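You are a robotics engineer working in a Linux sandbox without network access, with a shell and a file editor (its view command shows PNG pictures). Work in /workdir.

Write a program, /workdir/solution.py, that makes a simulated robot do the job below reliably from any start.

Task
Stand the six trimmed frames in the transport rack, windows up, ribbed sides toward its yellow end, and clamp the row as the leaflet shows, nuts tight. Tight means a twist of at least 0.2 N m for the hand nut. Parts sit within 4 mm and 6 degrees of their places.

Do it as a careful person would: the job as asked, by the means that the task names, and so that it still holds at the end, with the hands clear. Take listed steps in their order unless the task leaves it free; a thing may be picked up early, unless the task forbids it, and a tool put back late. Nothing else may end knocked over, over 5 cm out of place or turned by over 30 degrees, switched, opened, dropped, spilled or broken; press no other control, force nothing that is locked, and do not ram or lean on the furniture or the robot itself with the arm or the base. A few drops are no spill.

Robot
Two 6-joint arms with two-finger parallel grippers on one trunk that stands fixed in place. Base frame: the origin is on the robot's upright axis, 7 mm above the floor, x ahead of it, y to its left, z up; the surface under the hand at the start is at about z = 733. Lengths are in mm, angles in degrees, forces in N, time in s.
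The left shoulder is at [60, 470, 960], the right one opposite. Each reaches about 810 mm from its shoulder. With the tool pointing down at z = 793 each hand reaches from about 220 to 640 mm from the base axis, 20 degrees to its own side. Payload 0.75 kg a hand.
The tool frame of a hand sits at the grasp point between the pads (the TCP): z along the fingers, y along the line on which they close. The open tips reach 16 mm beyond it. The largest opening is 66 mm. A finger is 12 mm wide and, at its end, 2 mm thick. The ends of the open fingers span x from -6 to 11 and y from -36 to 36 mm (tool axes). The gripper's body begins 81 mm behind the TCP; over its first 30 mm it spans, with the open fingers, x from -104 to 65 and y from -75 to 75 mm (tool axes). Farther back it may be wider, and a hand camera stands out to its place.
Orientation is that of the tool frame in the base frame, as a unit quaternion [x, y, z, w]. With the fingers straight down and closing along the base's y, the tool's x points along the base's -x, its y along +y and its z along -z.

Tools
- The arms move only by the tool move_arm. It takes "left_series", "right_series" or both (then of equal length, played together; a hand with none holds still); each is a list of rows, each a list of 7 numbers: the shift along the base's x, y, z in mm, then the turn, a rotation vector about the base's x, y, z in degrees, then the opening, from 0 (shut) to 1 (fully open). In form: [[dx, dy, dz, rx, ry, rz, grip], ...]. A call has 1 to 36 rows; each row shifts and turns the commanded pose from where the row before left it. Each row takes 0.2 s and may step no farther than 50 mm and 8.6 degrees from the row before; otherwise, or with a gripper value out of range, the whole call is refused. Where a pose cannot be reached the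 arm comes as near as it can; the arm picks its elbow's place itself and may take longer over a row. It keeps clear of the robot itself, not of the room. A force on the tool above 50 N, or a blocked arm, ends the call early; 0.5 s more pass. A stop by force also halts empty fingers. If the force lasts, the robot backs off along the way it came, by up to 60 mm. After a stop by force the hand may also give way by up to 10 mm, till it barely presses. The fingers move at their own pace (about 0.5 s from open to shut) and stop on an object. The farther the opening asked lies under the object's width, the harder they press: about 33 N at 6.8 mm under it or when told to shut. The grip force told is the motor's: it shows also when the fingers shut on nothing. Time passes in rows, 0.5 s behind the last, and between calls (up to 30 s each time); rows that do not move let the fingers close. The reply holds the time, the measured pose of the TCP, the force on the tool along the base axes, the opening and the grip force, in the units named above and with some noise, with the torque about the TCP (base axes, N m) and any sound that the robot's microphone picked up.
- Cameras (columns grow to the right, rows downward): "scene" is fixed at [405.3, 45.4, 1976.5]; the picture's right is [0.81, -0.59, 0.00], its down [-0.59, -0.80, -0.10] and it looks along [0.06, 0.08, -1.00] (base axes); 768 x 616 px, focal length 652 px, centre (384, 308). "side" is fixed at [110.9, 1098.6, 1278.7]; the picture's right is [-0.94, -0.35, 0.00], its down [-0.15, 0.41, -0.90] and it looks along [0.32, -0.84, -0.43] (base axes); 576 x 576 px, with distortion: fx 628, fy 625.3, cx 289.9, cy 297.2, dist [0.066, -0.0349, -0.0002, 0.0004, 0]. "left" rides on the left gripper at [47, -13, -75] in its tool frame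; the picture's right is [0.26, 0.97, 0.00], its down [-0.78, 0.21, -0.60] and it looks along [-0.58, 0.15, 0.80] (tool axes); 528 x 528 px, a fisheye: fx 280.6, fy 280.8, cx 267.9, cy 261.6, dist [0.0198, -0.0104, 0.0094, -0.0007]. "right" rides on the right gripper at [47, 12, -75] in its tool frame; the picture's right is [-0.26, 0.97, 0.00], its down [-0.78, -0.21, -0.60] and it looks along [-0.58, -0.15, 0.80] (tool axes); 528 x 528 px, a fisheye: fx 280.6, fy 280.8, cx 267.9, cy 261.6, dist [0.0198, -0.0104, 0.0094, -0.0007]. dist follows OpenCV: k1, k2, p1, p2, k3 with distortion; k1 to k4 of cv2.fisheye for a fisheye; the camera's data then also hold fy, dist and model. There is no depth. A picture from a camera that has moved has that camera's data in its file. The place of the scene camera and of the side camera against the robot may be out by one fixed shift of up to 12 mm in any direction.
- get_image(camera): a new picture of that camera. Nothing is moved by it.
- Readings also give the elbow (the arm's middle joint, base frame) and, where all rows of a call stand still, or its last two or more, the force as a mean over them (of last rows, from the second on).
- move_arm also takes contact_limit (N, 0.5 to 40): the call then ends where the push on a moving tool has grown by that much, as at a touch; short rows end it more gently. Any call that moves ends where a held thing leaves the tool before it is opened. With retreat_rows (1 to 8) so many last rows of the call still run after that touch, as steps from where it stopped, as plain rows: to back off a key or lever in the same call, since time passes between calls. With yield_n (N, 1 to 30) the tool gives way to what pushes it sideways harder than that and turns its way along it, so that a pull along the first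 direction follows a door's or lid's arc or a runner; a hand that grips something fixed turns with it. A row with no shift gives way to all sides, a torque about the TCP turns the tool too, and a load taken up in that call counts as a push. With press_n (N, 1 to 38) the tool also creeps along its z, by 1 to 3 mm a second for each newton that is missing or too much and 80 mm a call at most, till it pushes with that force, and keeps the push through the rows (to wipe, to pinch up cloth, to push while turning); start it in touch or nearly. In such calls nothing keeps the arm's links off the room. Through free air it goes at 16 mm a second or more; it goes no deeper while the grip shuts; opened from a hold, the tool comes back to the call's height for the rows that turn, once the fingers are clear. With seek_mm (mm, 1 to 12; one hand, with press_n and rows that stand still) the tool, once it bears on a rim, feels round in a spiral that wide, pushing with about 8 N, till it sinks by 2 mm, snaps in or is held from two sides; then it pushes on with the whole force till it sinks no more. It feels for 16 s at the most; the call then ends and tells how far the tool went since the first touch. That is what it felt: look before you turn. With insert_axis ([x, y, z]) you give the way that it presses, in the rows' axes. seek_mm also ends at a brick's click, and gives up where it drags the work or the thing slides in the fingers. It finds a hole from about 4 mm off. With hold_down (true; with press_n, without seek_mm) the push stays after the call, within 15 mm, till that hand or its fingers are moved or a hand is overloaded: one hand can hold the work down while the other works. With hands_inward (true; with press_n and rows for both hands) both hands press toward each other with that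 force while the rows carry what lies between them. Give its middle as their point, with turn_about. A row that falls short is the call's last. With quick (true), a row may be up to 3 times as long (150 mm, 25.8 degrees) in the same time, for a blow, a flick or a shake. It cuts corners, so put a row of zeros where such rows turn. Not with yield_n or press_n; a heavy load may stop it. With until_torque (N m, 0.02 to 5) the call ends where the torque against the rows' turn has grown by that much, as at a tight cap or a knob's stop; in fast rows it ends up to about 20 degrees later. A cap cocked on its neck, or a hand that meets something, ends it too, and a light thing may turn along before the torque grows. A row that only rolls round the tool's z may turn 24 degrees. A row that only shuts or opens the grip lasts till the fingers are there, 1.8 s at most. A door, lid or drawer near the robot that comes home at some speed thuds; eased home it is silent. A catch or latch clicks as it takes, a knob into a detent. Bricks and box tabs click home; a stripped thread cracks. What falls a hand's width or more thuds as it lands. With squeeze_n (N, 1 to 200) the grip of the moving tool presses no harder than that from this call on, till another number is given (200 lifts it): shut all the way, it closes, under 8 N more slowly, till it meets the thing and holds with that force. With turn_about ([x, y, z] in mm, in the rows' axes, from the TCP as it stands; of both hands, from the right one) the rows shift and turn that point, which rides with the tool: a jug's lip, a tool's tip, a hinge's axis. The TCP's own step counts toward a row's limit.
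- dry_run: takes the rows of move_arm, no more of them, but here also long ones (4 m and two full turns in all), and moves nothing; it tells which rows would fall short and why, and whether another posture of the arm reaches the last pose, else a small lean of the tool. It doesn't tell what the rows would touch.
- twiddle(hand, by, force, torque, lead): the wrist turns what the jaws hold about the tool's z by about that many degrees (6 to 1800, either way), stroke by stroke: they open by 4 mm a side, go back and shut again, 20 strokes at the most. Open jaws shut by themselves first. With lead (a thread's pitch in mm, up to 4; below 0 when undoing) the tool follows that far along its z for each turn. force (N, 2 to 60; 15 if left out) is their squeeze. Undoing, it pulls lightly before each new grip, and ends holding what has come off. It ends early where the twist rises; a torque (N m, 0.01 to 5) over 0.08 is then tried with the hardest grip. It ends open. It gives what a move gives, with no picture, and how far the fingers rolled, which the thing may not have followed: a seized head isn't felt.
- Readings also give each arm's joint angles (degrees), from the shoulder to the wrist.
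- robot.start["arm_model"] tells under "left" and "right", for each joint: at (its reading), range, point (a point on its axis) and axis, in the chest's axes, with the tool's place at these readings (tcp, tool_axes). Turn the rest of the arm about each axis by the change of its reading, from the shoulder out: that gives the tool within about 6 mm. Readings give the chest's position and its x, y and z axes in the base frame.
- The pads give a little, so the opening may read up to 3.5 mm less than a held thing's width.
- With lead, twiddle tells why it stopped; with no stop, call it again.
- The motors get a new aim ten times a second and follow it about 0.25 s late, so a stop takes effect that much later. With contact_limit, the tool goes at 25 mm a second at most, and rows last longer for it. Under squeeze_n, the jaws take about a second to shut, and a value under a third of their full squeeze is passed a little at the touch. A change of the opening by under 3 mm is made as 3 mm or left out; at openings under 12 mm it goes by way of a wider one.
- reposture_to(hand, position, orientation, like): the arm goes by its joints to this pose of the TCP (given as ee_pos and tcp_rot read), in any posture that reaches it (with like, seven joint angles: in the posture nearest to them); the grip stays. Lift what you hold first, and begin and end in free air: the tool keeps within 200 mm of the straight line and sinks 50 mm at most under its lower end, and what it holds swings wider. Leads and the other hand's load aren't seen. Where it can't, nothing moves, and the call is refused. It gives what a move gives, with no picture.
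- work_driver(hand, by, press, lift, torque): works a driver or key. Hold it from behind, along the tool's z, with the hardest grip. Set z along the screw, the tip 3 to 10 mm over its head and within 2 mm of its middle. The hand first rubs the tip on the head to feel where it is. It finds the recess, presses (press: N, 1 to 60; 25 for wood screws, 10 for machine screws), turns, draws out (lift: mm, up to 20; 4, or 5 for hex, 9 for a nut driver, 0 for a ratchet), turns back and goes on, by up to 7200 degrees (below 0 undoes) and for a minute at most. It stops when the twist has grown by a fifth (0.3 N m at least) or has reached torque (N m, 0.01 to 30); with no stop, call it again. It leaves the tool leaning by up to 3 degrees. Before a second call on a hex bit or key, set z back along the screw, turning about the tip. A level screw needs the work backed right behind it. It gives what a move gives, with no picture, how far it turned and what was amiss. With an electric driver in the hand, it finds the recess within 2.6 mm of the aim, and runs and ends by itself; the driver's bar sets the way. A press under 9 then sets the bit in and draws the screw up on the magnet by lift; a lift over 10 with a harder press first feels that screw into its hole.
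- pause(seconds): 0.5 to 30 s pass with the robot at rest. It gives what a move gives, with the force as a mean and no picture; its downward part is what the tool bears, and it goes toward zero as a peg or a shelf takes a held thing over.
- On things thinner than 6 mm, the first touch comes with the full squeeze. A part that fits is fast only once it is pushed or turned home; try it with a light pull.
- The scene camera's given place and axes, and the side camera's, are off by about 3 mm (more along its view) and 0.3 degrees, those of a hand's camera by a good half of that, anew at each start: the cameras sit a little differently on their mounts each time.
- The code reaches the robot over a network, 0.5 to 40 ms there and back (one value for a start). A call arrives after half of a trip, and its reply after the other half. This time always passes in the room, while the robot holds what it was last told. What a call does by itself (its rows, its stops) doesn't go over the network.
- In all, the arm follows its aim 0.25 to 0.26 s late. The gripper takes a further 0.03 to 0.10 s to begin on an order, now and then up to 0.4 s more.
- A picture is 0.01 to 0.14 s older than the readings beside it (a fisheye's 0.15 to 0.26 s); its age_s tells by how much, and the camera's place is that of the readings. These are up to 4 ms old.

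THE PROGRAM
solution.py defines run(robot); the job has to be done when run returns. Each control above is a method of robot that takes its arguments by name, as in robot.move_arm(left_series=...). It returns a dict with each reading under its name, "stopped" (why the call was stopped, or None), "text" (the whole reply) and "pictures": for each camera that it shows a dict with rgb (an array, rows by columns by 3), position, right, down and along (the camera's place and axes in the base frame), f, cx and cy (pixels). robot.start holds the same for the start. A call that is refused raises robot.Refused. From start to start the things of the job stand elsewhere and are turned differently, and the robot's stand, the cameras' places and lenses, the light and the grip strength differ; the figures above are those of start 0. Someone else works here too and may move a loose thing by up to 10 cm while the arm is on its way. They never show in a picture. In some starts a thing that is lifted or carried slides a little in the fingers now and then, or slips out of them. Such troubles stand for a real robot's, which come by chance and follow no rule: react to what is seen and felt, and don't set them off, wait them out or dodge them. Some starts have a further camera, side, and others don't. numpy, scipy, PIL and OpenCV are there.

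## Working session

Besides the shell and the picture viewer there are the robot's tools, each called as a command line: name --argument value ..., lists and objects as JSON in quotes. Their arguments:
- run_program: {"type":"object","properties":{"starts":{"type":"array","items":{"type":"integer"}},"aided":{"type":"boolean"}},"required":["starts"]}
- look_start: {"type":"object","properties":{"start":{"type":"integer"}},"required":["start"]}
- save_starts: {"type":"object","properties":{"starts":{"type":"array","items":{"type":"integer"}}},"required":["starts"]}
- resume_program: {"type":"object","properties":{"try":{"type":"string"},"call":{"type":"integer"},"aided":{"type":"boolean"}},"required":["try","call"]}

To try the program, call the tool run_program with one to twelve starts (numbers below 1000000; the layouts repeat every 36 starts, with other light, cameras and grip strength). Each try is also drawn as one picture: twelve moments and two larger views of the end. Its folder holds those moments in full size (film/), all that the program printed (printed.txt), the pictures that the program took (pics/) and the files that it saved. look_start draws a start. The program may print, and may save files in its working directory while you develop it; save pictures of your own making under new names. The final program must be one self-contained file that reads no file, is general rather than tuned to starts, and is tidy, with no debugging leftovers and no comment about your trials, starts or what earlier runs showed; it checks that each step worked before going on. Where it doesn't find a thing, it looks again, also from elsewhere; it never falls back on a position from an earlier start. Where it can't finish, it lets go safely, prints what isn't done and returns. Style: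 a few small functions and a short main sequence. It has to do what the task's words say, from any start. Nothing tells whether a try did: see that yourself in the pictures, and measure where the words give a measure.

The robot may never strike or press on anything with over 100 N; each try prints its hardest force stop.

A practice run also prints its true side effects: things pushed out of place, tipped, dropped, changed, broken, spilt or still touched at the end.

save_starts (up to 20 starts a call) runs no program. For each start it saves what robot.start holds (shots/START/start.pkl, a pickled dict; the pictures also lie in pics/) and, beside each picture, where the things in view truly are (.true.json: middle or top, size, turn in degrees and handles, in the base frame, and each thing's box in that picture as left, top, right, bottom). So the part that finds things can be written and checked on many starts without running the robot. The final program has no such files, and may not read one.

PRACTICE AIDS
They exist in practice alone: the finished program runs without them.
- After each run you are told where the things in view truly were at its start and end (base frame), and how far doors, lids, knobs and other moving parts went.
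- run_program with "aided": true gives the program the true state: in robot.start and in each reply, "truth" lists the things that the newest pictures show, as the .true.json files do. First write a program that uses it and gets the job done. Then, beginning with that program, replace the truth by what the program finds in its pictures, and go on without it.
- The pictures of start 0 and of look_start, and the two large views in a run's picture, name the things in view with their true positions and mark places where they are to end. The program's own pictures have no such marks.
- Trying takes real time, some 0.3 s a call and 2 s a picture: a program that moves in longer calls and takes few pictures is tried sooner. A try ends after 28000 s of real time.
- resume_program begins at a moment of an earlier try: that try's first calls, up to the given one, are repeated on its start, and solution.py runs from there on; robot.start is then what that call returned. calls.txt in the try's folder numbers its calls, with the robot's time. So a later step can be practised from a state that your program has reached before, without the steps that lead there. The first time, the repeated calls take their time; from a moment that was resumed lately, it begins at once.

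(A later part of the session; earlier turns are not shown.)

```bash
cd /workdir && cat src/4_vision.py
```

```text
# ---------------------------------------------------------------- what is believed, and pictures

JITTER, POOR_FIT = np.array([.3, .3, .3, .08, .08, .08]), .37


class World:
    """The robot, the things, and a Gaussian belief about everything that is not known exactly."""

    def __init__(self, robot):
        self.robot, self.things, self.colours, self.last_shot = robot, [], COLOURS.copy(), {}
        self.state, self.cov, self.setbacks = np.zeros(0), np.zeros((0, 0)), 0
        self.height = self.depends_on = self.unknowns([10])
        self.scene_error = self.unknowns([6, 6, 8, .3, .3, .3])
        self.jitters = [self.unknowns(JITTER) for _ in range(3)]
        self.arms = [Arm(self, "left"), Arm(self, "right")]
        self.pose_errors = [self.unknowns(np.zeros(6)) for _ in range(17)]
        self.first_cov = self.cov.copy()

    def unknowns(self, sigma):
        index = len(self.state) + np.arange(len(sigma))
        self.state, self.cov = np.pad(self.state, (0, len(sigma))), np.pad(self.cov, (0, len(sigma)))
        self.reset(index, sigma)
        return index

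    def reset(self, index, sigma):
        self.state[index] = self.cov[index] = self.cov[:, index] = 0
        self.loosen(index, sigma)

    def loosen(self, index, sigma):
        self.cov[index, index] += np.square(sigma) + 1e-8

    def frame(self, state):
        """The table top."""
        return pose((740 + state[..., self.height]) * Z)

    @property
    def table(self):
        return self.frame(self.state)

    @property
    def rack(self):
        return self.things[0]

    def all(self, kind):
        return [thing for thing in self.things if thing.kind == kind]

    def solids(self, without=None):
        fixed = [(SHAPES["table"], self.table), (SHAPES["platform"], pose())]
        return fixed + [(thing.shape, thing.pose) for thing in self.things if thing is not without]


class Thing:
    """A rigid thing that rests on the table or rides on the rack or in a hand."""

    def __init__(self, world, kind, M, sigma):
        self.world, self.kind, self.seat = world, kind, None
        self.error = next(error for error in world.pose_errors if all(error is not t.error for t in world.things))
        self.put(M, world, sigma)
        world.things.append(self)

    def put(self, M, carrier, sigma):
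        self.carrier, self.local = carrier, inv(carrier.frame(self.world.state)) @ M
        self.freedom, self.depends_on = np.sign(sigma), np.r_[self.error, carrier.depends_on]
        self.pivot = place_of(self.local) * (carrier not in self.world.arms)
        self.shape = SHAPES["squashed pad" if self.kind == "pad" and carrier in self.world.arms else self.kind]
        self.world.reset(self.error, sigma)

    def doubt(self, shift, angle):
        self.world.loosen(self.error, self.freedom * np.repeat([shift, angle], 3))

    def frame(self, state):
        error = pose(self.pivot + state[..., self.error[:3]], state[..., self.error[3:]]) @ pose(-self.pivot)
        return self.carrier.frame(state) @ error @ self.local

    @property
    def pose(self):
        return self.frame(self.world.state)


class Shot:
    """A picture with its lens and the arms' postures."""

    def __init__(self, world, arm=None):
        name, at_rest = arm.name if arm else "scene", world.robot.pause(seconds=.5)
        for one in world.arms:
            one.note(at_rest)
        data = world.robot.get_image(camera=name)["pictures"][name]
        self.world, self.arm, self.rgb = world, arm, cv2.GaussianBlur(np.float32(data["rgb"]), (0, 0), .7)
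        self.focal, self.centre = np.array([data["f"], data.get("fy", data["f"])]), np.array([data["cx"], data["cy"]])
        self.bulge = [*data["dist"][::-1], 1] if arm else None
        self.told = pose(data["position"], spin_of(np.transpose([data["right"], data["down"], data["along"]])))
        self.postures = {one: (one.read, one.opening) for one in world.arms}
        self.jitter, world.last_shot[arm] = world.jitters[0], self
        self.clear = self.clear_view()

    def imagined(self, q):
        """What this hand's camera would take in from another posture."""
        view, arm = copy.copy(self), self.arm
        view.postures = {arm: (q - arm.offsets, 66), arm.other: (arm.other.read, arm.other.opening)}
        view.clear = view.clear_view()
        return view

    def distance(self, M):
        """From the hand's camera; the scene camera counts as near to everything."""
        return gap(self.pose, M)[0] if self.arm else 0

    def blurred(self, sigma):
        return cv2.GaussianBlur(self.rgb, (0, 0), sigma)

    def frame(self, state):
        if self.arm:
            error = state[..., self.arm.mount_error]
            nominal = self.arm.fk(self.postures[self.arm][0] + state[..., self.arm.joint_error]) @ self.arm.mount
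        else:
            error, nominal = state[..., self.world.scene_error], self.told
        error = error + state[..., self.jitter]
        return nominal @ pose(error[..., :3], error[..., 3:])

    @property
    def pose(self):
        return self.frame(self.world.state)

    def project(self, points):
        """Pixels of points in the camera's frame."""
        radius = np.hypot(points[..., 0], points[..., 1]) + 1e-9
        angle = np.arctan2(radius, points[..., 2]).clip(0, 1.5)
        size = angle * np.polyval(self.bulge, angle ** 2) if self.arm else np.tan(angle)
        return self.centre + self.focal * points[..., :2] * (size / radius)[..., None]

    def pixels(self, points):
        return self.project(apply(inv(self.pose), points))

    def clear_view(self):
        """1 where neither an arm nor the rim of the lens is in the way."""
        mask = np.full(self.rgb.shape[:2], not self.arm, np.uint8)
        cv2.circle(mask, self.centre.astype(int).tolist(), 295, 1, -1)
        to_camera = inv(self.pose)
        for arm, (read, opening) in self.postures.items():
            for block in arm.blocks(read + arm.offsets, opening):
                local = apply(to_camera, block)
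                local = local[(unit(local)[:, 2] > .4) & (local[:, 2] > 12)]
                if len(local):
                    cv2.fillConvexPoly(mask, cv2.convexHull(np.int32(self.project(local))), 0)
        return cv2.erode(mask, np.ones((11, 11)), borderValue=0)


def lookup(image, pixels):
    flat = np.float32(pixels).reshape(-1, 2)
    rows = np.pad(flat, ((0, 512 - len(flat) % 512), (0, 0))).reshape(-1, 512, 2)
    values = cv2.remap(image, rows, None, cv2.INTER_LINEAR).reshape(-1, *image.shape[2:])
    return values[:len(flat)].reshape(pixels.shape[:-1] + image.shape[2:])


def first_hit(solids, eye, points):
    """Depth and paint of what is seen from the eye toward each point."""
    rays = unit(points - eye)
    depth, paint = np.full(len(rays), 1e5), np.full(len(rays), WALL)
    for shape, M in solids:
        new_depth, new_paint = shape.hit((eye - place_of(M)) @ M[:3, :3], rays @ M[:3, :3])
        depth, paint = np.minimum(depth, new_depth), np.where(new_depth < depth, new_paint, paint)
    return depth, paint


def visible_edges(thing, eye, solids):
    """Edge points of a thing between two paints, neither a black face that mirrors: places, sideways steps, paints."""
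    M = thing.pose
    local_eye = (eye - place_of(M)) @ M[:3, :3]
    points, along = thing.shape.edges(local_eye, np.clip(norm(local_eye) / 55, 2, 7))
    distance = norm(points - local_eye, axis=1)
    aside = np.cross(along, unit(points - local_eye))
    steep, aside = norm(aside, axis=1) > .2, unit(aside) * (distance[:, None] / 280).clip(0, 2)
    probes = apply(M, np.vstack([points, points + aside, points - aside]))
    depth, paint = (v.reshape(3, -1) for v in first_hit(solids, eye, probes))
    mirrors = (paint[1:] == BLACK) & (depth[1:] < distance - 3 * norm(aside, axis=1))
    keep = steep & (depth[0] > distance - .5) & (paint[1] != paint[2]) & ~mirrors.any(0)
    return points[keep], aside[keep], paint[1:, keep]


class Outline:
    """The edges of one thing as one picture should show them; near edges are measured in larger pixels."""

    def __init__(self, shot, thing, solids):
        world, eye, self.shot, self.thing = shot.world, place_of(shot.pose), shot, thing
        self.points, aside, paints = visible_edges(thing, eye, solids)
        places = apply(thing.pose, np.array([self.points, self.points + aside]))
        (here, beside), (a, b) = shot.pixels(places), world.colours[paints]
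        self.contrast = unit(unit(a) - unit(b) + (a - b) / norm(a + b, axis=1, keepdims=True))
        self.normals = unit(beside - here) * (180 / norm(places[0] - eye, axis=1, keepdims=True)).clip(1, 3)
        self.shiny = (paints == STEEL).any(0)
        seen = np.flatnonzero((lookup(shot.clear, here) > 0) & (a != b).any(1))
        self.keep(np.sort(seen[np.unique(np.c_[here // 4, self.normals > 0][seen], axis=0, return_index=True)[1]]))
        camera = np.r_[shot.arm.joint_error, shot.arm.mount_error] if shot.arm else world.scene_error
        self.index = np.unique(np.r_[camera, thing.depends_on, shot.jitter])
        self.trust = 1 / (.5 + len(self.points) / 120)

    def keep(self, some):
        self.points, self.normals = self.points[some], self.normals[some]
        self.contrast, self.shiny = self.contrast[some], self.shiny[some]

    def pixels(self, state):
        return self.shot.project(apply(inv(self.shot.frame(state)) @ self.thing.frame(state), self.points))

    def slopes(self, state):
        """How far each edge moves across itself, in pixels, per unit of each unknown."""
        result = np.zeros((len(self.points), len(state)))
        moved = self.pixels(state + .01 * np.eye(len(state))[self.index]) - self.pixels(state)
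        result[:, self.index] = ((moved * self.normals).sum(2) / (self.normals ** 2).sum(1)).T / .01
        return result

    def strength(self, image, pixels, width):
        step = lookup(image, pixels + width * self.normals) - lookup(image, pixels - width * self.normals)
        return np.where(self.shiny, .6 * norm(step, axis=-1), (step * self.contrast).sum(-1))

    def match(self, reach):
        """For each edge point: how far off the picture's edge lies, and whether there is one."""
        shifts = np.arange(-reach - 1, reach + 1.1, .5)
        profile = self.strength(self.shot.rgb, self.pixels(self.shot.world.state) + shifts[:, None, None] * self.normals, 1)
        peaks = profile[2:-2] * (profile[2:-2] >= np.maximum(profile[1:-3], profile[3:-1]))
        best = (peaks * np.exp(-.5 * (shifts[2:-2, None] / reach) ** 2)).argmax(0) + 2
        before, peak, after = (profile[best + d, np.arange(len(best))] for d in (-2, 0, 2))
        return shifts[best] + np.clip(.5 * (after - before) / (2 * peak - before - after).clip(1e-6), -.5, .5), peaks.max(0) > 6

    def fitting(self):
        miss, found = self.match(4)
        return found & (abs(miss) < 1.3)


def outlines_of(shots, things):
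    solids = shots[0].world.solids()
    outlines = (Outline(shot, thing, solids) for shot in shots for thing in things)
    return [outline for outline in outlines if len(outline.points) >= 8]


def fitting_edges(shots, things):
    return np.concatenate([[], *[outline.fitting() for outline in outlines_of(shots, things)]])


def hunt(shots, things):
    """Shift the belief to where the things fit the blurred pictures best, by a narrowing random search."""
    world, outlines = shots[0].world, outlines_of(shots, things)
    if not outlines:
        return
    total, (variances, axes) = sum(len(o.points) for o in outlines), np.linalg.eigh(world.cov)
    for outline in outlines:
        outline.keep(slice(None, None, 1 + total // 300))
    root, slopes = axes * np.sqrt(variances.clip(0)), np.vstack([o.slopes(world.state) for o in outlines])
    _, sizes, ways = np.linalg.svd(slopes @ root / len(slopes) ** .5, full_matrices=False)
    root, spread = root @ ways[sizes > .2].T, norm(sizes)
    best, scale = np.zeros((1, root.shape[1])), 1.2
    while scale * spread > 1:
        blur, count = np.clip(scale * spread / 3, 1, 6), int(np.clip(250 * scale * spread, 500, 4000))
        draws = np.vstack([best, RNG.choice(best, count) + scale * RNG.normal(size=(count, root.shape[1]))])
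        strengths = [o.strength(o.shot.blurred(blur), o.pixels(world.state + draws @ root.T), blur) for o in outlines]
        cost = (.003 + .5 / total) * (draws ** 2).sum(1) - np.tanh(np.hstack(strengths) / 30).mean(1)
        best, scale = np.pad(draws[np.argsort(cost)[:10]], ((0, 3), (0, 0))), scale * .55
    world.state = world.state + root @ best[0]


def fit_edges(world, outlines, prior, reach):
    """One robust Kalman step from the prior; returns the covariance that goes with it."""
    if not outlines:
        world.state = prior
        return world.cov
    slopes = np.vstack([o.slopes(world.state) for o in outlines])
    miss, found = np.hstack([o.match(reach) for o in outlines])
    trust = found * np.concatenate([np.full(len(o.points), o.trust) for o in outlines])
    target, left = miss + slopes @ (world.state - prior), miss
    for _ in range(5):
        weighted = slopes.T * trust / (1 + (3 * left / reach) ** 2)
        cov = np.linalg.solve(np.eye(len(prior)) + world.cov @ (weighted @ slopes), world.cov)
        step = cov @ (weighted @ target)
        left = target - slopes @ step
    world.state = prior + step
    return (cov + cov.T) / 2


def absorb(shots, focus=()):
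    """Improve the belief by up to three pictures, after a search for the things in focus."""
    world = shots[0].world
    for shot, jitter in zip(shots, world.jitters):
        shot.jitter = jitter
        world.reset(jitter, JITTER)
    for thing in world.things:
        thing.doubt(.12, .04)
    prior = world.state.copy()
    hunt(shots, focus)
    fit_edges(world, outlines_of(shots, world.things), prior, 5)
    outlines = outlines_of(shots, world.things)
    for reach in (3, 2, 2):
        cov = fit_edges(world, outlines, prior, reach)
        outlines = [outline for outline in outlines if outline.fitting().mean() > POOR_FIT]
    world.cov = cov


def spot(shots, thing, doubts):
    """Absorb pictures, starting over with the next doubt about the thing until it fits; returns the fit, 0 to 1."""
    world, results = thing.world, []
    before, group = (world.state, world.cov), [one for one in world.things if thing in (one, one.carrier)]
    for attempt, doubt in enumerate(doubts):
        world.state, world.cov = map(np.copy, before)
        thing.doubt(*doubt)
        absorb(shots, group)
        fit = np.mean([.5, *fitting_edges(shots, group)])
        results.append((fit - .1 * attempt, fit, world.state, world.cov))
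        if fit > .7:
            break
    _, fit, *after = max(results, key=first)
    world.state, world.cov = after if fit > POOR_FIT else before
    return fit
```

```bash
cd /workdir && cat src/5_find.py src/6_paths.py
```

```text
# ---------------------------------------------------------------- finding the things

AWAY = np.array([-45., -20, 100, 0, 90, 0])
LOOKOUTS = [((330, 560), (330, 480), -60), ((470, 620), (470, 560), 0), ((490, 540), (490, 500), 40),
            ((470, 460), (470, 440), 80), ((490, 380), (490, 380), 120), ((470, 300), (470, 320), 60),
            ((320, 380), (330, 340), -40), ((330, 200), (460, 0), -100), ((400, 130), (460, 20), 0),
            ((520, 210), (540, 60), 120)]


def lookout(arm, eye, target, roll):
    """A posture in which the camera looks down on the table from above all things."""
    table, side = place_of(arm.world.table), np.array([1, -arm.side, 1])
    postures = aimed(arm, table + side * (*eye, 400) + RNG.normal(size=(400, 3)) * 8, table + side * (*target, 0))
    postures = sorted(postures[in_reach(postures)], key=lambda q: abs(q[5] - roll))
    high = (q for q in postures if all(np.vstack(arm.blocks(on_way, 66)[:-1])[:, 2].min() > table[2] + 290
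                                       for on_way in np.linspace(arm.q, q, 10)[1:]))
    return next(high, arm.q)


def survey(world):
    """Pictures of the whole table: by the scene camera, then by both hands as they sweep over it."""
    follow({arm: [np.r_[arm.q[0], AWAY[1:]], AWAY] for arm in world.arms}, 50)
    shots = [Shot(world)]
    for views in zip(LOOKOUTS, LOOKOUTS[::-1]):
        follow({arm: [lookout(arm, *view)] for arm, view in zip(world.arms, views)}, 60)
        for arm in world.arms:
            arm.learn()
            shots.append(Shot(world, arm))
    return shots


def paints_in(shot):
    """The paint of each pixel; WALL where the view is not clear."""
    def looks(rgb):
        return np.concatenate([6 * unit(rgb + 8), np.log(norm(rgb, axis=-1, keepdims=True) + 20)], -1)

    table = table_colour(shot)
    samples = np.vstack([table / 2, table, COLOURS[BLACK:STEEL]])
    return cKDTree(looks(samples)).query(looks(shot.rgb))[1].clip(TABLE) * shot.clear


def table_colour(shot):
    rgb = np.vstack([shot.rgb[::4, ::4].reshape(-1, 3), shot.world.colours[TABLE]])
    return np.median(rgb[(rgb[:, 0] < .7 * rgb[:, 1]) & (rgb[:, 1] > 45)], axis=0)


class Evidence:
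    """For each cell of the space over the table, how well the pictures agree on each paint."""
    LOW, CELL, COUNT = np.array([130, -720, 7]), np.array([5, 5, 14]), np.array([175, 295, 13])

    def __init__(self, shots):
        self.shots, self.world, self.table = shots, shots[0].world, shots[0].world.table
        self.cells = self.LOW + self.CELL * grid(*map(np.arange, self.COUNT))
        votes = np.zeros((len(self.cells), len(COLOURS)), np.float32)
        for shot in shots:
            paints = paints_in(shot)
            column, row = np.int32(shot.pixels(apply(self.table, self.cells)) + .5).clip(0, np.flip(paints.shape) - 1).T
            votes[np.arange(len(votes)), paints[row, column]] += 1
        share = votes / (votes[:, TABLE:].sum(1, keepdims=True) + .05 * len(shots))
        share[:, [BLACK, WHITE, GREY]] += share[:, [GREY, GREY, WHITE]] * [.3, .7, .7]
        self.value = share - np.minimum(4 * share[:, [TABLE]], 1) * (share + .3)
        bare = cv2.erode(np.uint8(share[:, TABLE].reshape(self.COUNT)[..., 0] > .5), None)
        patches = cv2.findContours(bare, cv2.RETR_EXTERNAL, cv2.CHAIN_APPROX_SIMPLE)[0]
        rim = np.vstack([patch[:, 0, ::-1] for patch in patches if cv2.contourArea(patch) > 1000])
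        self.rim = self.LOW[:2] + self.CELL[:2] * rim

    def vacant(self, ruled_out):
        """For each cell: is it over the work top, and neither over a known thing nor over a place that is ruled out?"""
        plan, top = np.zeros(self.COUNT[:2], np.uint8), np.vstack([self.rim, self.rim + (150, 0)])
        known = [apply(thing.pose, thing.shape.corners) for thing in self.world.things if thing.kind != "board"]
        for area in [top] + known + ruled_out:
            corners = np.int32((area[:, :2] - self.LOW[:2]) / self.CELL[:2] + .5)
            cv2.fillConvexPoly(plan, cv2.convexHull(corners[:, ::-1].copy()), int(area is top))
        return np.repeat(plan.ravel(), self.COUNT[2])[:, None]

    def index(self, points):
        steps = np.int32((points - self.LOW) / self.CELL + .5)
        return np.ravel_multi_index(np.moveaxis(steps, -1, 0), self.COUNT, mode="clip")

    def search(self, shape, rest, ruled_out):
        """Score and pose of the best place for a shape that rests this way: its paint inside it, not around it."""
        value, (pairs, paints) = np.where(self.vacant(ruled_out), self.value, -.3), self.probes(shape, rest)
        likely = (self.cells[:, 2] <= pairs[0, :, 2].max() + 1) * value[:, paints[0]].clip(0) ** 3 + 1e-9
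        poses = pose(RNG.choice(self.cells, 15000, p=likely / likely.sum()) * (1, 1, 0))
        anchors = RNG.choice(pairs[0, paints == paints[0]], len(poses))
        poses = (poses @ turn(Z, RNG.uniform(0, 360, len(poses))) @ pose(anchors * (-1, -1, 0)))[:, None]
        for used, kept in zip((18, 36, 60, 90, 120, 240, 360, 360, 360), (200, 80, 40, 20, 8, 4, 2, 1, 1)):
            inside, outside = (value[self.index(apply(poses, side[:used])), paints[:used]] for side in pairs)
            scores = (inside - outside / 2).mean(2)
            best = poses[np.arange(len(poses)), scores.argmax(1)][np.argsort(-scores.max(1))[:kept]]
            x, y, angle = RNG.normal(size=(3, kept, 30)) * RNG.random((3, kept, 30)) * (np.arange(30) > 0) * 120 / used ** .5
            angle = angle * 80 / np.ptp(shape.corners) + 180 * (np.arange(30) > 26)
            poses = best[:, None] @ pose(np.stack([x, y, 0 * x], -1), angle[..., None] * Z)
        return scores.max(), self.table @ best[0] @ rest

    def probes(self, shape, rest):
        """Pairs of points just inside and just outside the shape, as many across each of its axes, and their paints."""
        corners = apply(rest, shape.corners)
        points = RNG.uniform(corners.min(0), corners.max(0), (20000, 3))
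        points[:, 2] = self.cells[self.index(points), 2]
        inside, axes = apply(inv(rest), points), RNG.integers(3, size=len(points))
        outside = inside + np.eye(3)[axes] * RNG.choice([-12, 12], (len(points), 1))
        across = (shape.distance(inside) < 0) & (shape.distance(outside) > 1) & (apply(rest, outside)[:, 2] > 0)
        paints = shape.paint[(abs(inside[:, None] - shape.mid) - shape.half).max(2).argmin(1)]
        paints = np.where(paints == YELLOW, YELLOW, shape.paint[0])
        groups = [np.flatnonzero(across & (paints == paint) & (axes == axis))
                  for paint in np.unique(paints)[::-1] for axis in range(3)]
        some = np.transpose([np.resize(group, 360) for group in groups if len(group)]).ravel()
        return apply(rest, np.array([inside[some], outside[some]])), paints[some]


def resting(kind, tip=0, height=0):
    """The pose of a thing that is tipped about its x and rests over the table's origin."""
    return pose((height - apply(turn(X, tip), SHAPES[kind].corners)[:, 2].min()) * Z) @ turn(X, tip)


STOCK = {"rack": (1, [(0,)]), "leaflet": (1, [(60,)]), "pad": (2, [(0,)]), "bar": (1, [(0,)]),
         "frame": (6, [(90,), (0,)]), "board": (1, [(0,)]), "tube": (2, [(0, 10)]), "nut": (2, [(0,)])}
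ON_TABLE, TURNED_ROUND = np.array([2, 2, 0, 0, 0, 1]), pose(-14 * Z, 180 * Y)


def nearest(shots, M):
    return sorted(shots, key=lambda shot: shot.distance(M))


def leeway(M):
    """How a loose thing may differ from a pose: in all ways unless it lies level."""
    return ON_TABLE + (abs(M[2, :3]).max() < 1 - 1e-9)


def lookalikes(thing):
    """A standing frame has much the same outline when it faces the other way."""
    return [thing.pose] + [thing.pose @ TURNED_ROUND] * int(thing.kind == "frame" and thing.pose[2, 1] > .9)


def try_out(shots, kind, M):
    """Fit a thing to the edges near a pose; returns by how many points the fitting edges lead, their share, the pose."""
    world = shots[0].world
    before, world.cov = (world.state.copy(), world.cov), world.cov / 1000
    thing = Thing(world, kind, M, 4 * leeway(M))
    near = nearest(shots, M)[:10]
    hunt(near, [thing])
    fitting = fitting_edges(near, [thing])
    M = world.things.pop().pose
    world.state, world.cov = before
    return (fitting - .4).sum(), fitting.sum() / (len(fitting) + 30), M


def pick_out(evidence, kind, guesses=()):
    """Add the most convincing thing of this kind to the world, if there is one."""
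    shape, tried = SHAPES[kind], [try_out(evidence.shots, kind, M) for M in guesses]
    while len(tried) < 5 and max(tried, key=first, default=(0, 0))[1] < .6 - .05 * len(tried):
        ruled_out = [apply(M, shape.corners) for _, share, M in tried[len(guesses):] if share < .2]
        score, M = max((evidence.search(shape, resting(kind, *way), ruled_out) for way in STOCK[kind][1]), key=first)
        tried.append(try_out(evidence.shots, kind, M) if score > .16 else (-np.inf, 0, M))
    _, share, M = max(tried, key=first)
    if share > .3:
        Thing(evidence.world, kind, M, 4 * leeway(M))


def refit(world, shots):
    for thing in world.things:
        if not thing.seat:
            thing.doubt(6, 2)
    for shot in nearest(shots, world.rack.pose):
        absorb([shot])


def complete(evidence, kinds):
    for kind in kinds:
        for _ in range(STOCK[kind][0] - len(evidence.world.all(kind))):
            pick_out(evidence, kind)


def find_things(world, shots, kinds):
    """Confirm each loose thing where it was, or else find it anew, and add those that are missing."""
    evidence = Evidence(shots)
    world.area = Delaunay(evidence.rim)
    for _ in range(2):
        for thing in [thing for thing in world.things[1:] if not thing.seat]:
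            world.things.remove(thing)
            pick_out(evidence, thing.kind, lookalikes(thing))
        complete(evidence, kinds)


def get_bearings(world, shots):
    """Calibrate the arms from scratch, first by what the scene camera shows, then by the brighter things."""
    world.things, world.state, world.cov = [], 0 * world.state, world.first_cov.copy()
    world.colours[TABLE] = table_colour(shots[0])
    complete(Evidence(shots[:1]), ["rack", "leaflet", "bar", "pad", "board", "nut"])
    if not world.all("rack"):
        raise Trouble("the rack is not to be seen")
    spot(shots[:1], world.rack, [(10, 3)] * 3)
    for arm in world.arms:
        own = [shot for shot in nearest(shots, world.rack.pose) if shot.arm is arm]
        hunt(own, world.things)
        for shot in own:
            absorb([shot])
    find_things(world, shots, [kind for kind in STOCK if kind != "frame"])
    world.cov = world.first_cov.copy()


# ---------------------------------------------------------------- free space, paths and views

SPARE, BACK_OFF, DOUBTS = 6, pose(-45 * Z), [(1, 1), (4, 4), (10, 10)]


class Space:
    """The room that an arm has, as it is believed now; the other arm may be thought of in another posture."""

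    def __init__(self, arm, without=None, other=None):
        self.arm, self.solids = arm, arm.world.solids(without or arm.held)
        corners = np.array([apply(M, shape.corners) for shape, M in self.solids])
        self.low, self.high = corners.min(1) - 45, corners.max(1) + 45
        self.other = cKDTree(np.vstack(arm.other.blocks(arm.other.q if other is None else other, 40)))
        carrying = arm.held and not without
        self.load = apply(inv(arm.tool) @ arm.held.pose, arm.held.shape.points) if carrying else np.zeros((0, 3))

    def distances(self, points, table=True):
        """How far each point is from all things, 45 mm at most."""
        least = np.full(len(points), 45.)
        about = ((points.max(0) > self.low) & (points.min(0) < self.high)).all(1)
        about[0] &= table
        for (shape, M), low, high in itertools.compress(zip(self.solids, self.low, self.high), about):
            near = ((points > low) & (points < high)).all(1)
            if near.any():
                least[near] = np.minimum(least[near], shape.distance((points[near] - place_of(M)) @ M[:3, :3]))
        return least

    def clearance(self, q, opening=None):
        """The least distance of the arm and its load from anything; all but the fingertips get a margin."""
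        blocks = self.arm.blocks(q, opening or self.arm.opening)
        tips = np.vstack(blocks[:4] + [apply(self.arm.fk(q), self.load)])
        points = np.vstack([tips] + blocks[4:])
        to_things = self.distances(points) - 4.5 * (np.arange(len(points)) >= len(tips))
        return min(to_things.min(), self.other.query(points[::3], distance_upper_bound=60)[0].min() - 20)

    def room(self, tool, width, slack=0):
        """The clearance of the open hand as it goes to a grasp and back."""
        least = np.inf
        for q in self.arm.ik(line(tool @ BACK_OFF @ pose(-22 * Z), tool, 3))[::-1]:
            if least > 0:
                least = min(least, self.clearance(q, width + SPARE) - .5 + slack)
        return least


def route(arm, goal):
    """Joint angles to pass through on a free way to the goal, found by growing a tree from each end."""
    space, ends = Space(arm), np.array([arm.q, goal])
    tight, places = np.array([space.clearance(q) - 1 for q in ends]), place_of(arm.fk(ends))

    def free(a, b, need=0):
        """Whether a leg gives things a wide berth; near the ends it may be narrower, the more so in need."""
        share, length = 0, abs(b - a) @ [11, 11, 8, 5, 6, 3] + 1e-6
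        while share < 1:
            q = a + share * (b - a)
            away, clearance = (norm(places - place_of(arm.fk(q)), axis=1) - need / 4).clip(0), space.clearance(q)
            if clearance < min(30, *(np.minimum(tight, 3000 / (100 + need)) + .15 * away)):
                return False
            share += max(8, clearance) / length
        return True

    def shortened(path):
        last = next(k for k in range(len(path) - 1, 0, -1) if k == 1 or free(path[0], path[k]))
        return [path[last]] + (shortened(path[last:]) if last < len(path) - 1 else [])

    if tight[1] < -6 or not in_reach(goal, slack=4):
        raise Trouble(f"the {arm.name} arm has no room at its goal")
    if free(*ends):
        return [goal]
    trees = [[ends[0]]], [[goal]]
    for attempt in range(1500):
        mine, theirs = trees[attempt % 2], trees[1 - attempt % 2]
        branch = mine[int(len(mine) * RNG.random() ** .6)]
        M, size = arm.fk(branch[-1]), RNG.uniform(15, 130)
        way = Z * RNG.uniform(0, 2) + (unit(arm.shoulder - place_of(M)) + RNG.normal(size=3)) * RNG.random() ** 2
        q = arm.ik(pose(size * unit(way)) @ M) + RNG.normal(size=6) * size / 8 * (RNG.random() < attempt / 600)
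        if in_reach(q, slack=2) and free(q, branch[-1], attempt):
            mine.append(branch + [q])
            partner = min(theirs, key=lambda path: norm(path[-1] - q) * RNG.random() / len(path))
            if free(partner[-1], q, attempt):
                path = mine[-1] + partner[::-1]
                return shortened(path[::-1] if attempt % 2 else path)
    raise Trouble(f"the {arm.name} arm finds no free way")


def travel(arm, goal):
    """Go to a posture on a free way, easing in and out of each leg."""
    if abs(goal - arm.q).max() > 1:
        for q in route(arm, goal):
            pace = 40 if arm.held else 90
            phase = np.linspace(0, np.pi, 3 + int(1.6 * norm((q - arm.q) * LEVERS) / pace))[1:, None]
            follow({arm: arm.q + (q - arm.q) * (1 - np.cos(phase)) / 2}, pace)
        arm.learn()


def aimed(arm, eyes, point):
    """Postures, rolled at random, in which the camera sees the point past the fingers from these places."""
    x, y, z = unit(point - eyes).T
    sight = pose(eyes) @ turn(Z, np.degrees(np.arctan2(y, x))) @ turn(Y, np.degrees(np.arccos(z)))
    return arm.ik(sight @ turn(Z, RNG.uniform(0, 360, len(eyes))) @ turn(X, -22) @ inv(arm.mount))


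def knowledge(view, thing):
    """The information that a view gives about the thing's pose."""
    outline = Outline(view, thing, thing.world.solids())
    slopes = outline.slopes(thing.world.state)[:, thing.error] * thing.freedom
    return slopes.T @ slopes * outline.trust


def viewpoints(arm, point, eyes):
    """Some free postures that look at the point, near ones first, and not from the side of these eyes."""
    sights = unit(RNG.normal(size=(3000, 3)) + .4 * Z)
    distance = RNG.uniform(150, 480, len(sights))
    postures, space = aimed(arm, point + sights * distance[:, None], point), Space(arm)
    effort = distance + norm(postures - arm.q, axis=1) / 3 - 70 * RNG.gumbel(size=len(sights))
    effort += sum(4000 * (sights @ unit(eye - point) - .7).clip(0) for eye in eyes)
    usable = in_reach(postures) & (sights[:, 2] > .1)
    free = (q for q in postures[usable][np.argsort(effort[usable])] if space.clearance(q, 66) > 32)
    return list(itertools.islice(free, 16)) or [arm.q]


def best_view(thing, point, taken):
    """The free arm and the posture whose picture, with those taken, would leave least doubt about the thing's corners."""
    world, known = thing.world, sum((knowledge(shot, thing) for shot in taken), np.eye(6))
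    slopes = apply(thing.frame(world.state + np.eye(len(world.state))[thing.error]) - thing.pose, thing.shape.corners)
    slopes = slopes.reshape(6, -1) * thing.freedom[:, None]

    def cost(arm, q):
        doubt = np.trace(slopes.T @ inv(known + knowledge(world.last_shot[arm].imagined(q), thing)) @ slopes)
        return np.log(doubt) + norm(q - arm.q) / 800

    views = [(cost(arm, q), arm, q) for arm in world.arms if not arm.held
             for q in viewpoints(arm, point, [place_of(shot.pose) for shot in taken])]
    return min(views, key=first)[1:]


def pictures_of(thing, point=None):
    """Two pictures of a thing by free hands, and one by the hand that holds it."""
    world, shots = thing.world, []
    for _ in range(2):
        arm, q = best_view(thing, apply(thing.pose, thing.shape.corners).mean(0) if point is None else point, shots)
        travel(arm, q)
        arm.grip(66)
        shots.append(Shot(world, arm))
    return shots + [Shot(world, arm) for arm in world.arms if arm.held]


def confirm(shots, *things):
    for thing in things:
        if spot(shots, thing, DOUBTS) < .45:
            raise Trouble(f"a {thing.kind} is not where it should be")


def glance(arm, thing):
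    """Whether the thing is where it should be, as seen by this hand from where it is."""
    return spot([Shot(arm.world, arm)], thing, [(.3, .3)]) > .55
```

```bash
cd /workdir && cat src/hook.py src/exp3.py; cat dev/ov.sh dev/sh.sh dev/lg.sh; cat dev/fake.py; cat dev/ed.py; ls dev runs | head -150; df -h /workdir | tail -1
```

```text
import zlib, pickle, time, os, traceback
np.set_printoptions(suppress=True,precision=2,linewidth=200)
NAMES={'transport rack':('rack',(0,0,-95)),'trimmed frame':('frame',(7,0,0)),'foam pad':('pad',(0,0,0)),'spacer tube':('tube',(0,0,0)),'hold-down bar':('bar',(0,0,0)),'hand nut':('nut',(0,0,0)),'peg board':('board',(0,0,-20)),'leaflet':('leaflet',(0,-23.7,0.7))}
class Dev: n=0; calls=0; truth=[]; all={}; t0=time.time(); time=0; rt=0; reply=None; f=None; save=True; tries=0; files={}
def log(*a):
    if Dev.f is None: Dev.f=open('log.txt','w')
    print('[%d %.0fs %.0f/%.0f]'%(Dev.calls,Dev.time,Dev.rt,time.time()-Dev.t0),*a,file=Dev.f,flush=True)
def true_pose(t):
    k,o=NAMES[t['name']]; M=pose(t['centre'])@turn(Z,t.get('yaw',0))@turn(X,t.get('tilt',0))@pose(o)
    return k,(M@turn(X,60) if k=='leaflet' else M)
class Proxy:
    def __init__(s,r): s.r=r; s.start=r.start; s.Refused=r.Refused; s.see(r.start)
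    def see(s,r):
        if r.get('truth') and r.get('pictures'):
            Dev.truth=[t for t in r['truth'] if t['name'] in NAMES and abs(t['centre'][1])<750]
            for t in Dev.truth: Dev.all[t['name'],tuple(t['centre'])]=t
    def __getattr__(s,n):
        f=getattr(s.r,n)
        def g(**k):
            t=time.time(); r=f(**k); Dev.rt+=time.time()-t; Dev.calls+=1; Dev.time=r.get('time',Dev.time); s.see(r)
            if n!='get_image': Dev.reply=r
            extra={k:v for k,v in r.items() if not k.startswith(('left','right','chest')) and k not in('time','text','pictures','truth') and v}
            if set(extra)-{'stops so far'}: log('REPLY',{k:v for k,v in extra.items() if not k.startswith('stopped in')})
            return r
        return g
def rack_truth():
    R=[t for t in Dev.truth if 'rack' in t['name']]
    if R: Dev.rack=R[-1]
    return getattr(Dev,'rack',None)
def terr(thing):
    if not rack_truth(): return None
    R=true_pose(Dev.rack)[1]; D=R@inv(thing.world.rack.pose) if thing.kind!='rack' else pose(); E=D@thing.pose
    c=[(norm(place_of(M-E)),i,M,t) for i,t in enumerate(Dev.truth) for k,M in [true_pose(t)] if k==thing.kind]
    if not c or min(c)[0]>60: return None
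    _,_,M,t=min(c); M=min(M@SYMMETRIES.get(thing.kind,pose()[None]),key=lambda M:gap(M,E)[1]); s=spin_of(E@inv(M))
    if thing.kind in('tube','nut'): s=s-M[:3,2]*(s@M[:3,2])
    return np.r_[(place_of(E@inv(pose(NAMES[t['name']][1])))-t['centre'])@R[:3,:3],s@R[:3,:3]].round(1)
def picture(shot):
    im=cv2.resize((255*(shot.rgb[:,:,::-1]/255)**.7).astype(np.uint8),None,fx=2,fy=2,interpolation=cv2.INTER_CUBIC)
    for o in outlines_of([shot],shot.world.things):
        for p,ok in zip(o.pixels(shot.world.state),o.fitting()):
            x,y=np.round((p+.5)*2-1).astype(int); im[y-1:y+2,x-1:x+2]=(0,255,255) if ok else (255,0,255) if o.thing.kind=='nut' else (0,0,255)
    m=cv2.resize(shot.clear,None,fx=2,fy=2); im[cv2.morphologyEx(m,cv2.MORPH_GRADIENT,np.ones((2,2)))>0]=(255,128,0)
    return im[:1056,:1056] if shot.arm else cv2.resize(im,(1316,1056))
def draw(shots,name): cv2.imwrite(name+'.jpg',np.hstack([picture(s) for s in shots]),[1,88])
_absorb=absorb; _spot=spot
def absorb(shots,focus=()):
    _absorb(shots,focus); Dev.tries+=1
def spot(shots,thing,doubts):
    Dev.n+=1; name='v%04d_%d'%(Dev.calls,Dev.n%10); w=thing.world; b=thing.pose; Dev.tries=0; rack_truth()
    who=[f.name for f in traceback.extract_stack()[:-1] if f.name in('examine','approach','take','insert','sits','set_down','turn_nut','withdraw','look_around')][-1:]
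    if Dev.save and Dev.truth:
        r=w.robot; w.robot=None; pickle.dump(dump((w,shots,thing,doubts,Dev.truth,Dev.rack,who)),open(name+'.rec','wb')); w.robot=r
    fit=_spot(shots,thing,doubts)
    if Dev.save and fit<.6 and not Dev.truth: draw(shots,name)
    log('  ',name,*who,''.join(s.arm.name[0] if s.arm else 's' for s in shots),thing.kind,'%.2f'%fit+'+'*(Dev.tries-1),'moved %.1f %.1f'%gap(b,thing.pose),'err',terr(thing))
    return fit
def checkpoint(world,tag=''):
    r=world.robot; world.robot=None; pickle.dump(dump(world),open('ck%d.pkl'%Dev.calls,'wb')); world.robot=r; log('CHECKPOINT',tag)
import io
class Pk(pickle.Pickler):
    def persistent_id(s,o):
        if isinstance(o,Shape): return 'SHAPES[%r]'%[k for k,v in SHAPES.items() if v is o][0]
        if isinstance(o,np.ndarray) and o.size>200000:
            f=os.path.abspath('im%08x.png'%zlib.crc32(o))
            if not os.path.exists(f): cv2.imwrite(f,np.uint8(o.round()))
            return 'cv2.imread(%r,-1).astype(%r)'%(f,str(o.dtype))
        if isinstance(o,Seat): return 'SEATS[%d]'%[k for k,v in enumerate(SEATS) if v is o][0]
        return o.__name__ if isinstance(o,type) and globals().get(o.__name__) is o and o.__module__==__name__ else None
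class Un(pickle.Unpickler):
    def persistent_load(s,n): return eval(n)
def dump(o): b=io.BytesIO(); Pk(b).dump(o); return b.getvalue()
def undump(f): return Un(io.BytesIO(pickle.load(open(f,'rb')))).load()
import resource
def hd(h,M=None):
    T=h.grasp if M is None else M@h.grasp
    return '%s at%s z%s y%s c%.1f'%(h.arm.name,place_of(h.grasp@pose(9*Z)).round(),T[:3,2].round(1),T[:3,1].round(1),h.cost)
def wrap(name,before=None,after=None):
    f=globals()[name]
    def g(*a,**k):
        if before: before(*a,**k)
        r=f(*a,**k)
        if after: after(r,*a,**k)
        return r
    globals()[name]=g
def rel(thing):
    R=[t for t in Dev.all.values() if 'rack' in t['name']]
    c=[(norm(place_of(M-thing.pose)),i,M,t) for i,t in enumerate(Dev.truth) for k,M in [true_pose(t)] if k==thing.kind]
    R=[t for t in Dev.truth if 'rack' in t['name']] or R
    if R and c: return place_of(inv(true_pose(R[-1])[1])@min(c)[2]).round(1),min(c)[3].get('tilt',0),round(min(c)[3].get('yaw',0)-R[-1]['yaw'],1)
wrap('fill',lambda w,s:checkpoint(w,(s.kind,s.local[0,3].item())),lambda r,w,s:log('FILLED',s.kind,'cpu %d'%time.process_time(),'mem',resource.getrusage(0).ru_maxrss//1000))
wrap('tighten',lambda n:checkpoint(n.world,'tighten'),lambda r,n:log('TIGHT'))
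wrap('take',lambda t,h:log('TAKE',t.kind,place_of(t.pose).round(),hd(h,t.pose),h.arm.ik(t.pose@h.grasp).round()),lambda r,t,h:log('  taken open',h.arm.opening,'off',place_of(inv(h.grasp)@h.arm.grasp).round(1),spin_of(inv(h.grasp)@h.arm.grasp).round(1)))
wrap('next_exchange',None,lambda r,*a,**k:log('EXCHANGE',r and ('air' if r.in_air else 'table',round(float(r.cost),1),place_of(r.pose).round().tolist(),hd(r.old,r.pose),hd(r.new,r.pose))))
wrap('insert',lambda a,d,l:log('INSERT',a.name,a.ik(a.world.rack.pose@l@a.grasp).round()))
wrap('poke',None,lambda r,a,M,d:log('  poke %.1f'%r,(place_of(a.held.pose-M)@a.world.rack.pose[:3,:3])[:2].round(1)))
wrap('sits',None,lambda r,t,s,*a:log('  sits',r,place_of(inv(t.world.rack.pose)@t.pose).round(1),'true',*(rel(t) or ())))
wrap('turn_nut',None,lambda r,a,n,s,*k:log('  stroke',len(s),len(r)<(len(s)-1)//2,'z %.1f'%(inv(n.world.rack.pose)@n.pose)[2,3],*(rel(n) or ()),'T',*['%d'%(100*x) for x in r]))
wrap('withdraw',lambda a:log('WITHDRAW',a.name,a.held and a.held.kind))
def found(r,w):
    Dev.truth=list(Dev.all.values()); log('FOUND',*['%s%s'%(t.kind[:2],'?' if terr(t) is None else '%d/%d'%(norm(terr(t)[:3]),norm(terr(t)[3:])*(t.kind in('frame','rack')))) for t in w.things])
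wrap('look_around',None,found)
wrap('survey',lambda w:(Dev.all.clear(),checkpoint(w,'survey')))
wrap('thread_takes',None,lambda r,a:log('  thread',r,'rise %.1f'%(a.tool-Dev.before)[2,3]))
wrap('glide',lambda a,*k:setattr(Dev,'before',a.tool))
wrap('rub',lambda a,M:log('  rub'))
wrap('try_out',None,lambda r,s,k,M:len(s)<4 and k=='frame' and log('   try %.0f %.2f'%r[:2]))
def limit(w):
    Dev.looks=getattr(Dev,'looks',0)+1
    if Dev.looks>int(open('/workdir/dev/looks.txt').read()): raise RuntimeError('too many troubles')
wrap('look_around',limit)
def _ti(s,*a): Exception.__init__(s,*a); log('TROUBLE',*a,'@',*[f.name for f in traceback.extract_stack()[:-1] if f.name in globals() and f.name!='run'][-5:])
Trouble.__init__=_ti
_run=run; _World=World
def run(robot):
  global look_around
  try:
    cv2.setNumThreads(1); robot=Proxy(robot)
    if robot.start['time']>0:
        f=open('/workdir/dev/resume.txt').read().strip(); w=undump(f); w.robot=robot; Dev.calls=int(f.split('ck')[-1][:-4])
        _World.__new__=staticmethod(lambda c,*a:w if a else object.__new__(c)); _World.__init__=lambda s,r:None
        for a in w.arms: a.note(robot.start)
        if w.things and not os.path.exists('/workdir/dev/resume_look'):
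            la=look_around
            def look_around(w): globals()['look_around']=la
    _run(robot)
  except RuntimeError: pass
  except Exception: log(traceback.format_exc()); print(traceback.format_exc()[-500:])
  log('END cpu %d'%time.process_time())
#!/bin/bash
# one line per seat
for r in "$@"; do echo "== $r"; python3 - $r <<'P'
import sys,re
o=''
for l in open('/workdir/runs/%s/log.txt'%sys.argv[1]):
    m=re.match(r'\[(\d+) (\d+)s \S+\] +(\S+) ?(.*)',l)
    if not m: continue
    n,t,k,r=m.groups(); w=r.split()
    if k=='CHECKPOINT' and r!='survey': o+='|%s@%s '%(re.sub(r'\W','',w[0])[:2],n)
    elif k=='TAKE': o+=re.search('left|right',r)[0][0].upper()+' '
    elif k=='poke': o+='%.0f '%float(w[0])
    elif k=='rub': o+='~'
    elif k=='thread': o+='r%.0f '%float(w[2])
    elif k=='stroke': o+='!' if w[1]=='True' else '.'
    elif k=='sits' and w[0]=='False': o+='NOSIT '
    elif k=='TROUBLE': o+='\n  %s TROUBLE %s\n'%(n,r.replace('; the commanded pose is now the measured one','').replace('assemble ',''))
    elif k=='END': o+='END %ss %s'%(t,r)
print(o)
P
done
#!/bin/bash
# short log: dev/sh.sh run [from [to]]
awk -v a=${2:-0} -v b=${3:-999999} '{n=substr($1,2)+0} n>=a&&n<=b' /workdir/runs/$1/log.txt | grep -v "^\S* \S* \S*    v[0-9]" | grep -v "WITHDRAW.*None\|CHECKPOINT survey\|FILLED" | sed -E 's/^\[([0-9]+) [^]]*\]/\1/; s/ +/ /g; s/\[ /[/g; s/\. /'" "'/g; s/\.\]/]/g; s/-0( |\])/0\1/g' | awk '/ poke /{printf "%s ",$3; p=1; next} / try /{printf "t%s ",$3; p=1; next} / twist /{printf "T%s ",$3; p=1; next} / thread /{printf "r%s ",$5; p=1; next} / stroke /{printf "%s%s ",$6,($4=="True"?"!":""); p=1; next} {if(p)printf "\n"; p=0; print}' | cut -c1-${W:-190}
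#!/bin/bash
awk -v a=${2:-0} -v b=${3:-999999} '{n=substr($1,2)+0} n>=a&&n<=b' /workdir/runs/$1/log.txt | sed -E 's/^\[([0-9]+) [^]]*\]/\1/; s/ +/ /g; s/\[ /[/g; s/\. /'" "'/g; s/\.\]/]/g; s/-0( |\])/0\1/g; s/^[0-9]+ v/v/' | cut -c1-${W:-190}
# the whole plan on a kinematic stand-in: finds planning dead ends
exec(open('/workdir/dev/lib.py').read())
class Rb(FR):
    def pause(s,**k): return None
    def get_image(s,**k): return s.start
def play(series,**k):
    for a,rows in series.items():
        a.world.robot.t+=.2*len(rows)+.5*(1+len(rows)//36); a.read=a.wanted; a.opening=a.jaws or {18:10.2,4:1.8,19:16}.get(a.width,a.width)
def spot(shots,thing,doubts):
    w=thing.world
    if thing.carrier in w.arms: w.state[thing.error]=RNG.normal(size=6)*[.9,.4,.9,.7,.7,.5]
    return 1
def try_out(shots,kind,M): Dev.n+=1; return -Dev.n,1,M
def lower(arm,M,goal): glide(arm,raised(M,max(goal,0))@arm.grasp,4); return max(goal,0)
_tt=thread_takes
def thread_takes(arm): _tt(arm); glide(arm,raised(arm.tool,-4)); return True
_tn=turn_nut
def turn_nut(arm,nut,stroke,opening,friction):
    if opening: out.append('T%s%d'%(arm.name[0],len(stroke))); return _tn(arm,nut,stroke,opening,friction)
    nut.local[2,3]=187; return [1,1]
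_take=take; _fetch=fetch; _route=route
def take(t,h): out.append(h.arm.name[0].upper()+'^'*bool(h.arm.other.held)); _take(t,h)
def fetch(w,s):
    h=_fetch(w,s)
    if s.kind=='bar': out.append('@%d/%d'%(abs((h.grasp@pose(9*Z))[0,3]),gap(h.slant,pose())[1]+.1))
    if h.cost>3: out.append('(%.0f)'%h.cost)
    return h
def route(a,g):
    t=time.time(); r=_route(a,g)
    if time.time()-t>5: out.append('[%ds,%d]'%(time.time()-t,len(r)))
    return r
if os.environ.get('V'):
    _ho=holds_at
    def hd(h,M): T=M@h.grasp; return '%s at%s z%s q%s c%.1f'%(h.arm.name[0],place_of(h.grasp@pose(9*Z)).round().astype(int),T[:3,2].round(1),h.arm.ik(T).astype(int),h.cost)
    def holds_at(t,M,*a,only=None):
        r=_ho(t,M,*a,only=only); V.append('%s %s %s %d %s'%(t.kind,place_of(M).astype(int),'only' if only else '',len(r),[hd(h,M) for h in sorted(r.values(),key=first)[:2]])); return r
    _be=next_exchange
    def next_exchange(*a,**k): r=_be(*a,**k); V.append('EX '+(str(r.in_air)+' %.1f '%r.cost+hd(r.old,r.pose)+' > '+hd(r.new,r.pose) if r else 'none')); return r
V=[]
KINDS=os.environ.get('K','frame pad tube bar nut').split()
note=Arm.note
for st in eval(sys.argv[1]):
    Arm.note=note; w=fake_world(st); w.robot=Rb(st); Arm.note=lambda s,r:None; out=[]; t0=time.time(); RNG=np.random.default_rng(int(os.environ.get('SEED',0)))
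    for a in w.arms: a.read=a.wanted=AWAY; a.command=a.fk(AWAY); Shot(w,a)
    for seat in SEATS+[None]:
        out.append(' '+(seat.kind[0] if seat else ''))
        V.clear()
        try:
            if not seat:
                for n in w.all('nut')*('nut' in KINDS): tighten(n)
                for a in w.arms: travel(a,AWAY)
                continue
            if seat.kind=='frame' and 'nut' in KINDS: clear_behind_rack(w)
            if seat.kind in KINDS: fill(w,seat); continue
        except Trouble as e: V and print(*V[:9],sep='\n'); out.append('XXX<%s @%s>'%(e,' '.join(f.name for f in traceback.extract_tb(e.__traceback__)[1:4])))
        if not seat or all(t.seat for t in w.all(seat.kind)): continue
        thing=next((a.held for a in w.arms if a.held),None) or min((t for t in w.all(seat.kind) if not t.seat),key=lambda t:gap(t.pose,w.rack.pose@seat.local)[0])
        for a in w.arms: a.held=None; a.read=a.wanted=AWAY; a.command=a.fk(AWAY)
        thing.put(w.rack.pose@seat.local,w.rack,IN_RACK); thing.seat=seat
    print(st,''.join(out),'%.0f/%.0f'%(time.time()-t0,w.robot.t),flush=True)
def rep(f,*pairs):
    f='/workdir/src/'+f; s=open(f).read()
    for a,b in zip(pairs[::2],pairs[1::2]):
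        assert s.count(a)==1,(s.count(a),a); s=s.replace(a,b)
    open(f,'w').write(s)
def between(f,a,b,new):
    f='/workdir/src/'+f; s=open(f).read(); i=s.index(a); j=s.index(b,i+1) if b else len(s); open(f,'w').write(s[:i]+new+s[j:])
dev:
a.txt
b.txt
ba.py
ba_005_start0.pkl
ba_005_start4.pkl
ba_005_start9.pkl
base0.py
boxfit.py
boxposes.pkl
calib.pkl
carve.py
carve0.npz
carve1.npz
carve2.py
chain.py
chain.sh
ed.py
exp_nut.py
fake.py
fake.txt
fake0.txt
fake1.txt
fing.py
fing2.py
fit1.py
fit_bar.pkl
fit_frame.pkl
fit_nut.pkl
fit_pad.pkl
fit_rack.pkl
fit_tube.pkl
fr.py
fr2.py
fr3.py
geo.py
gk.py
kfit.py
kfit2.py
kin.py
kin_005_start0_off+sag+play.pkl
kin_005_start0_off+sag.pkl
kin_005_start0_off.pkl
kin_005_start4_off+sag+play.pkl
kin_005_start4_off+sag.pkl
kin_005_start4_off.pkl
kin_005_start9_off+sag+play.pkl
kin_005_start9_off+sag.pkl
kin_005_start9_off.pkl
kposes9.pkl
lg.sh
lib.py
looks.txt
m.png
m2.png
meas.py
meas2.py
meas3.py
mont.py
ov.sh
poses_005_start0.pkl
poses_005_start4.pkl
poses_005_start9.pkl
prof.py
racktrack.py
res.py
res2.py
rv.py
rv2.py
scene9.pkl
sh.sh
summ.py
summ.txt
t.py
t10.py
t11.py
t12.py
t13.py
t14.py
t15.py
t2.py
t3.py
t4.py
t5.py
t6.py
t7.py
t8.py
t9.py
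track.py
undef.py
vis0.bak
vis0.py

runs:
003_start4
004_start0
005_start0
005_start4
005_start9
006_start4
007_start9
008_start0
008_start4
008_start9
009_start9
010_start9
011_start9
012_start9
013_start9
014_start9
015_start9
016_start9
017_start9
018_start9
019_start9
020_start9
021_start0
021_start1
021_start2
021_start3
021_start4
021_start5
022_start13
022_start18
022_start23
022_start25
022_start27
022_start31
022_start6
022_start8
024_start6
025_start0
025_start2
025_start5
025_start9
026_start0
026_start1
026_start11
026_start2
026_start29
026_start5
026_start7
026_start9
/dev/vda        252G  5.1G   77G   7% /
```

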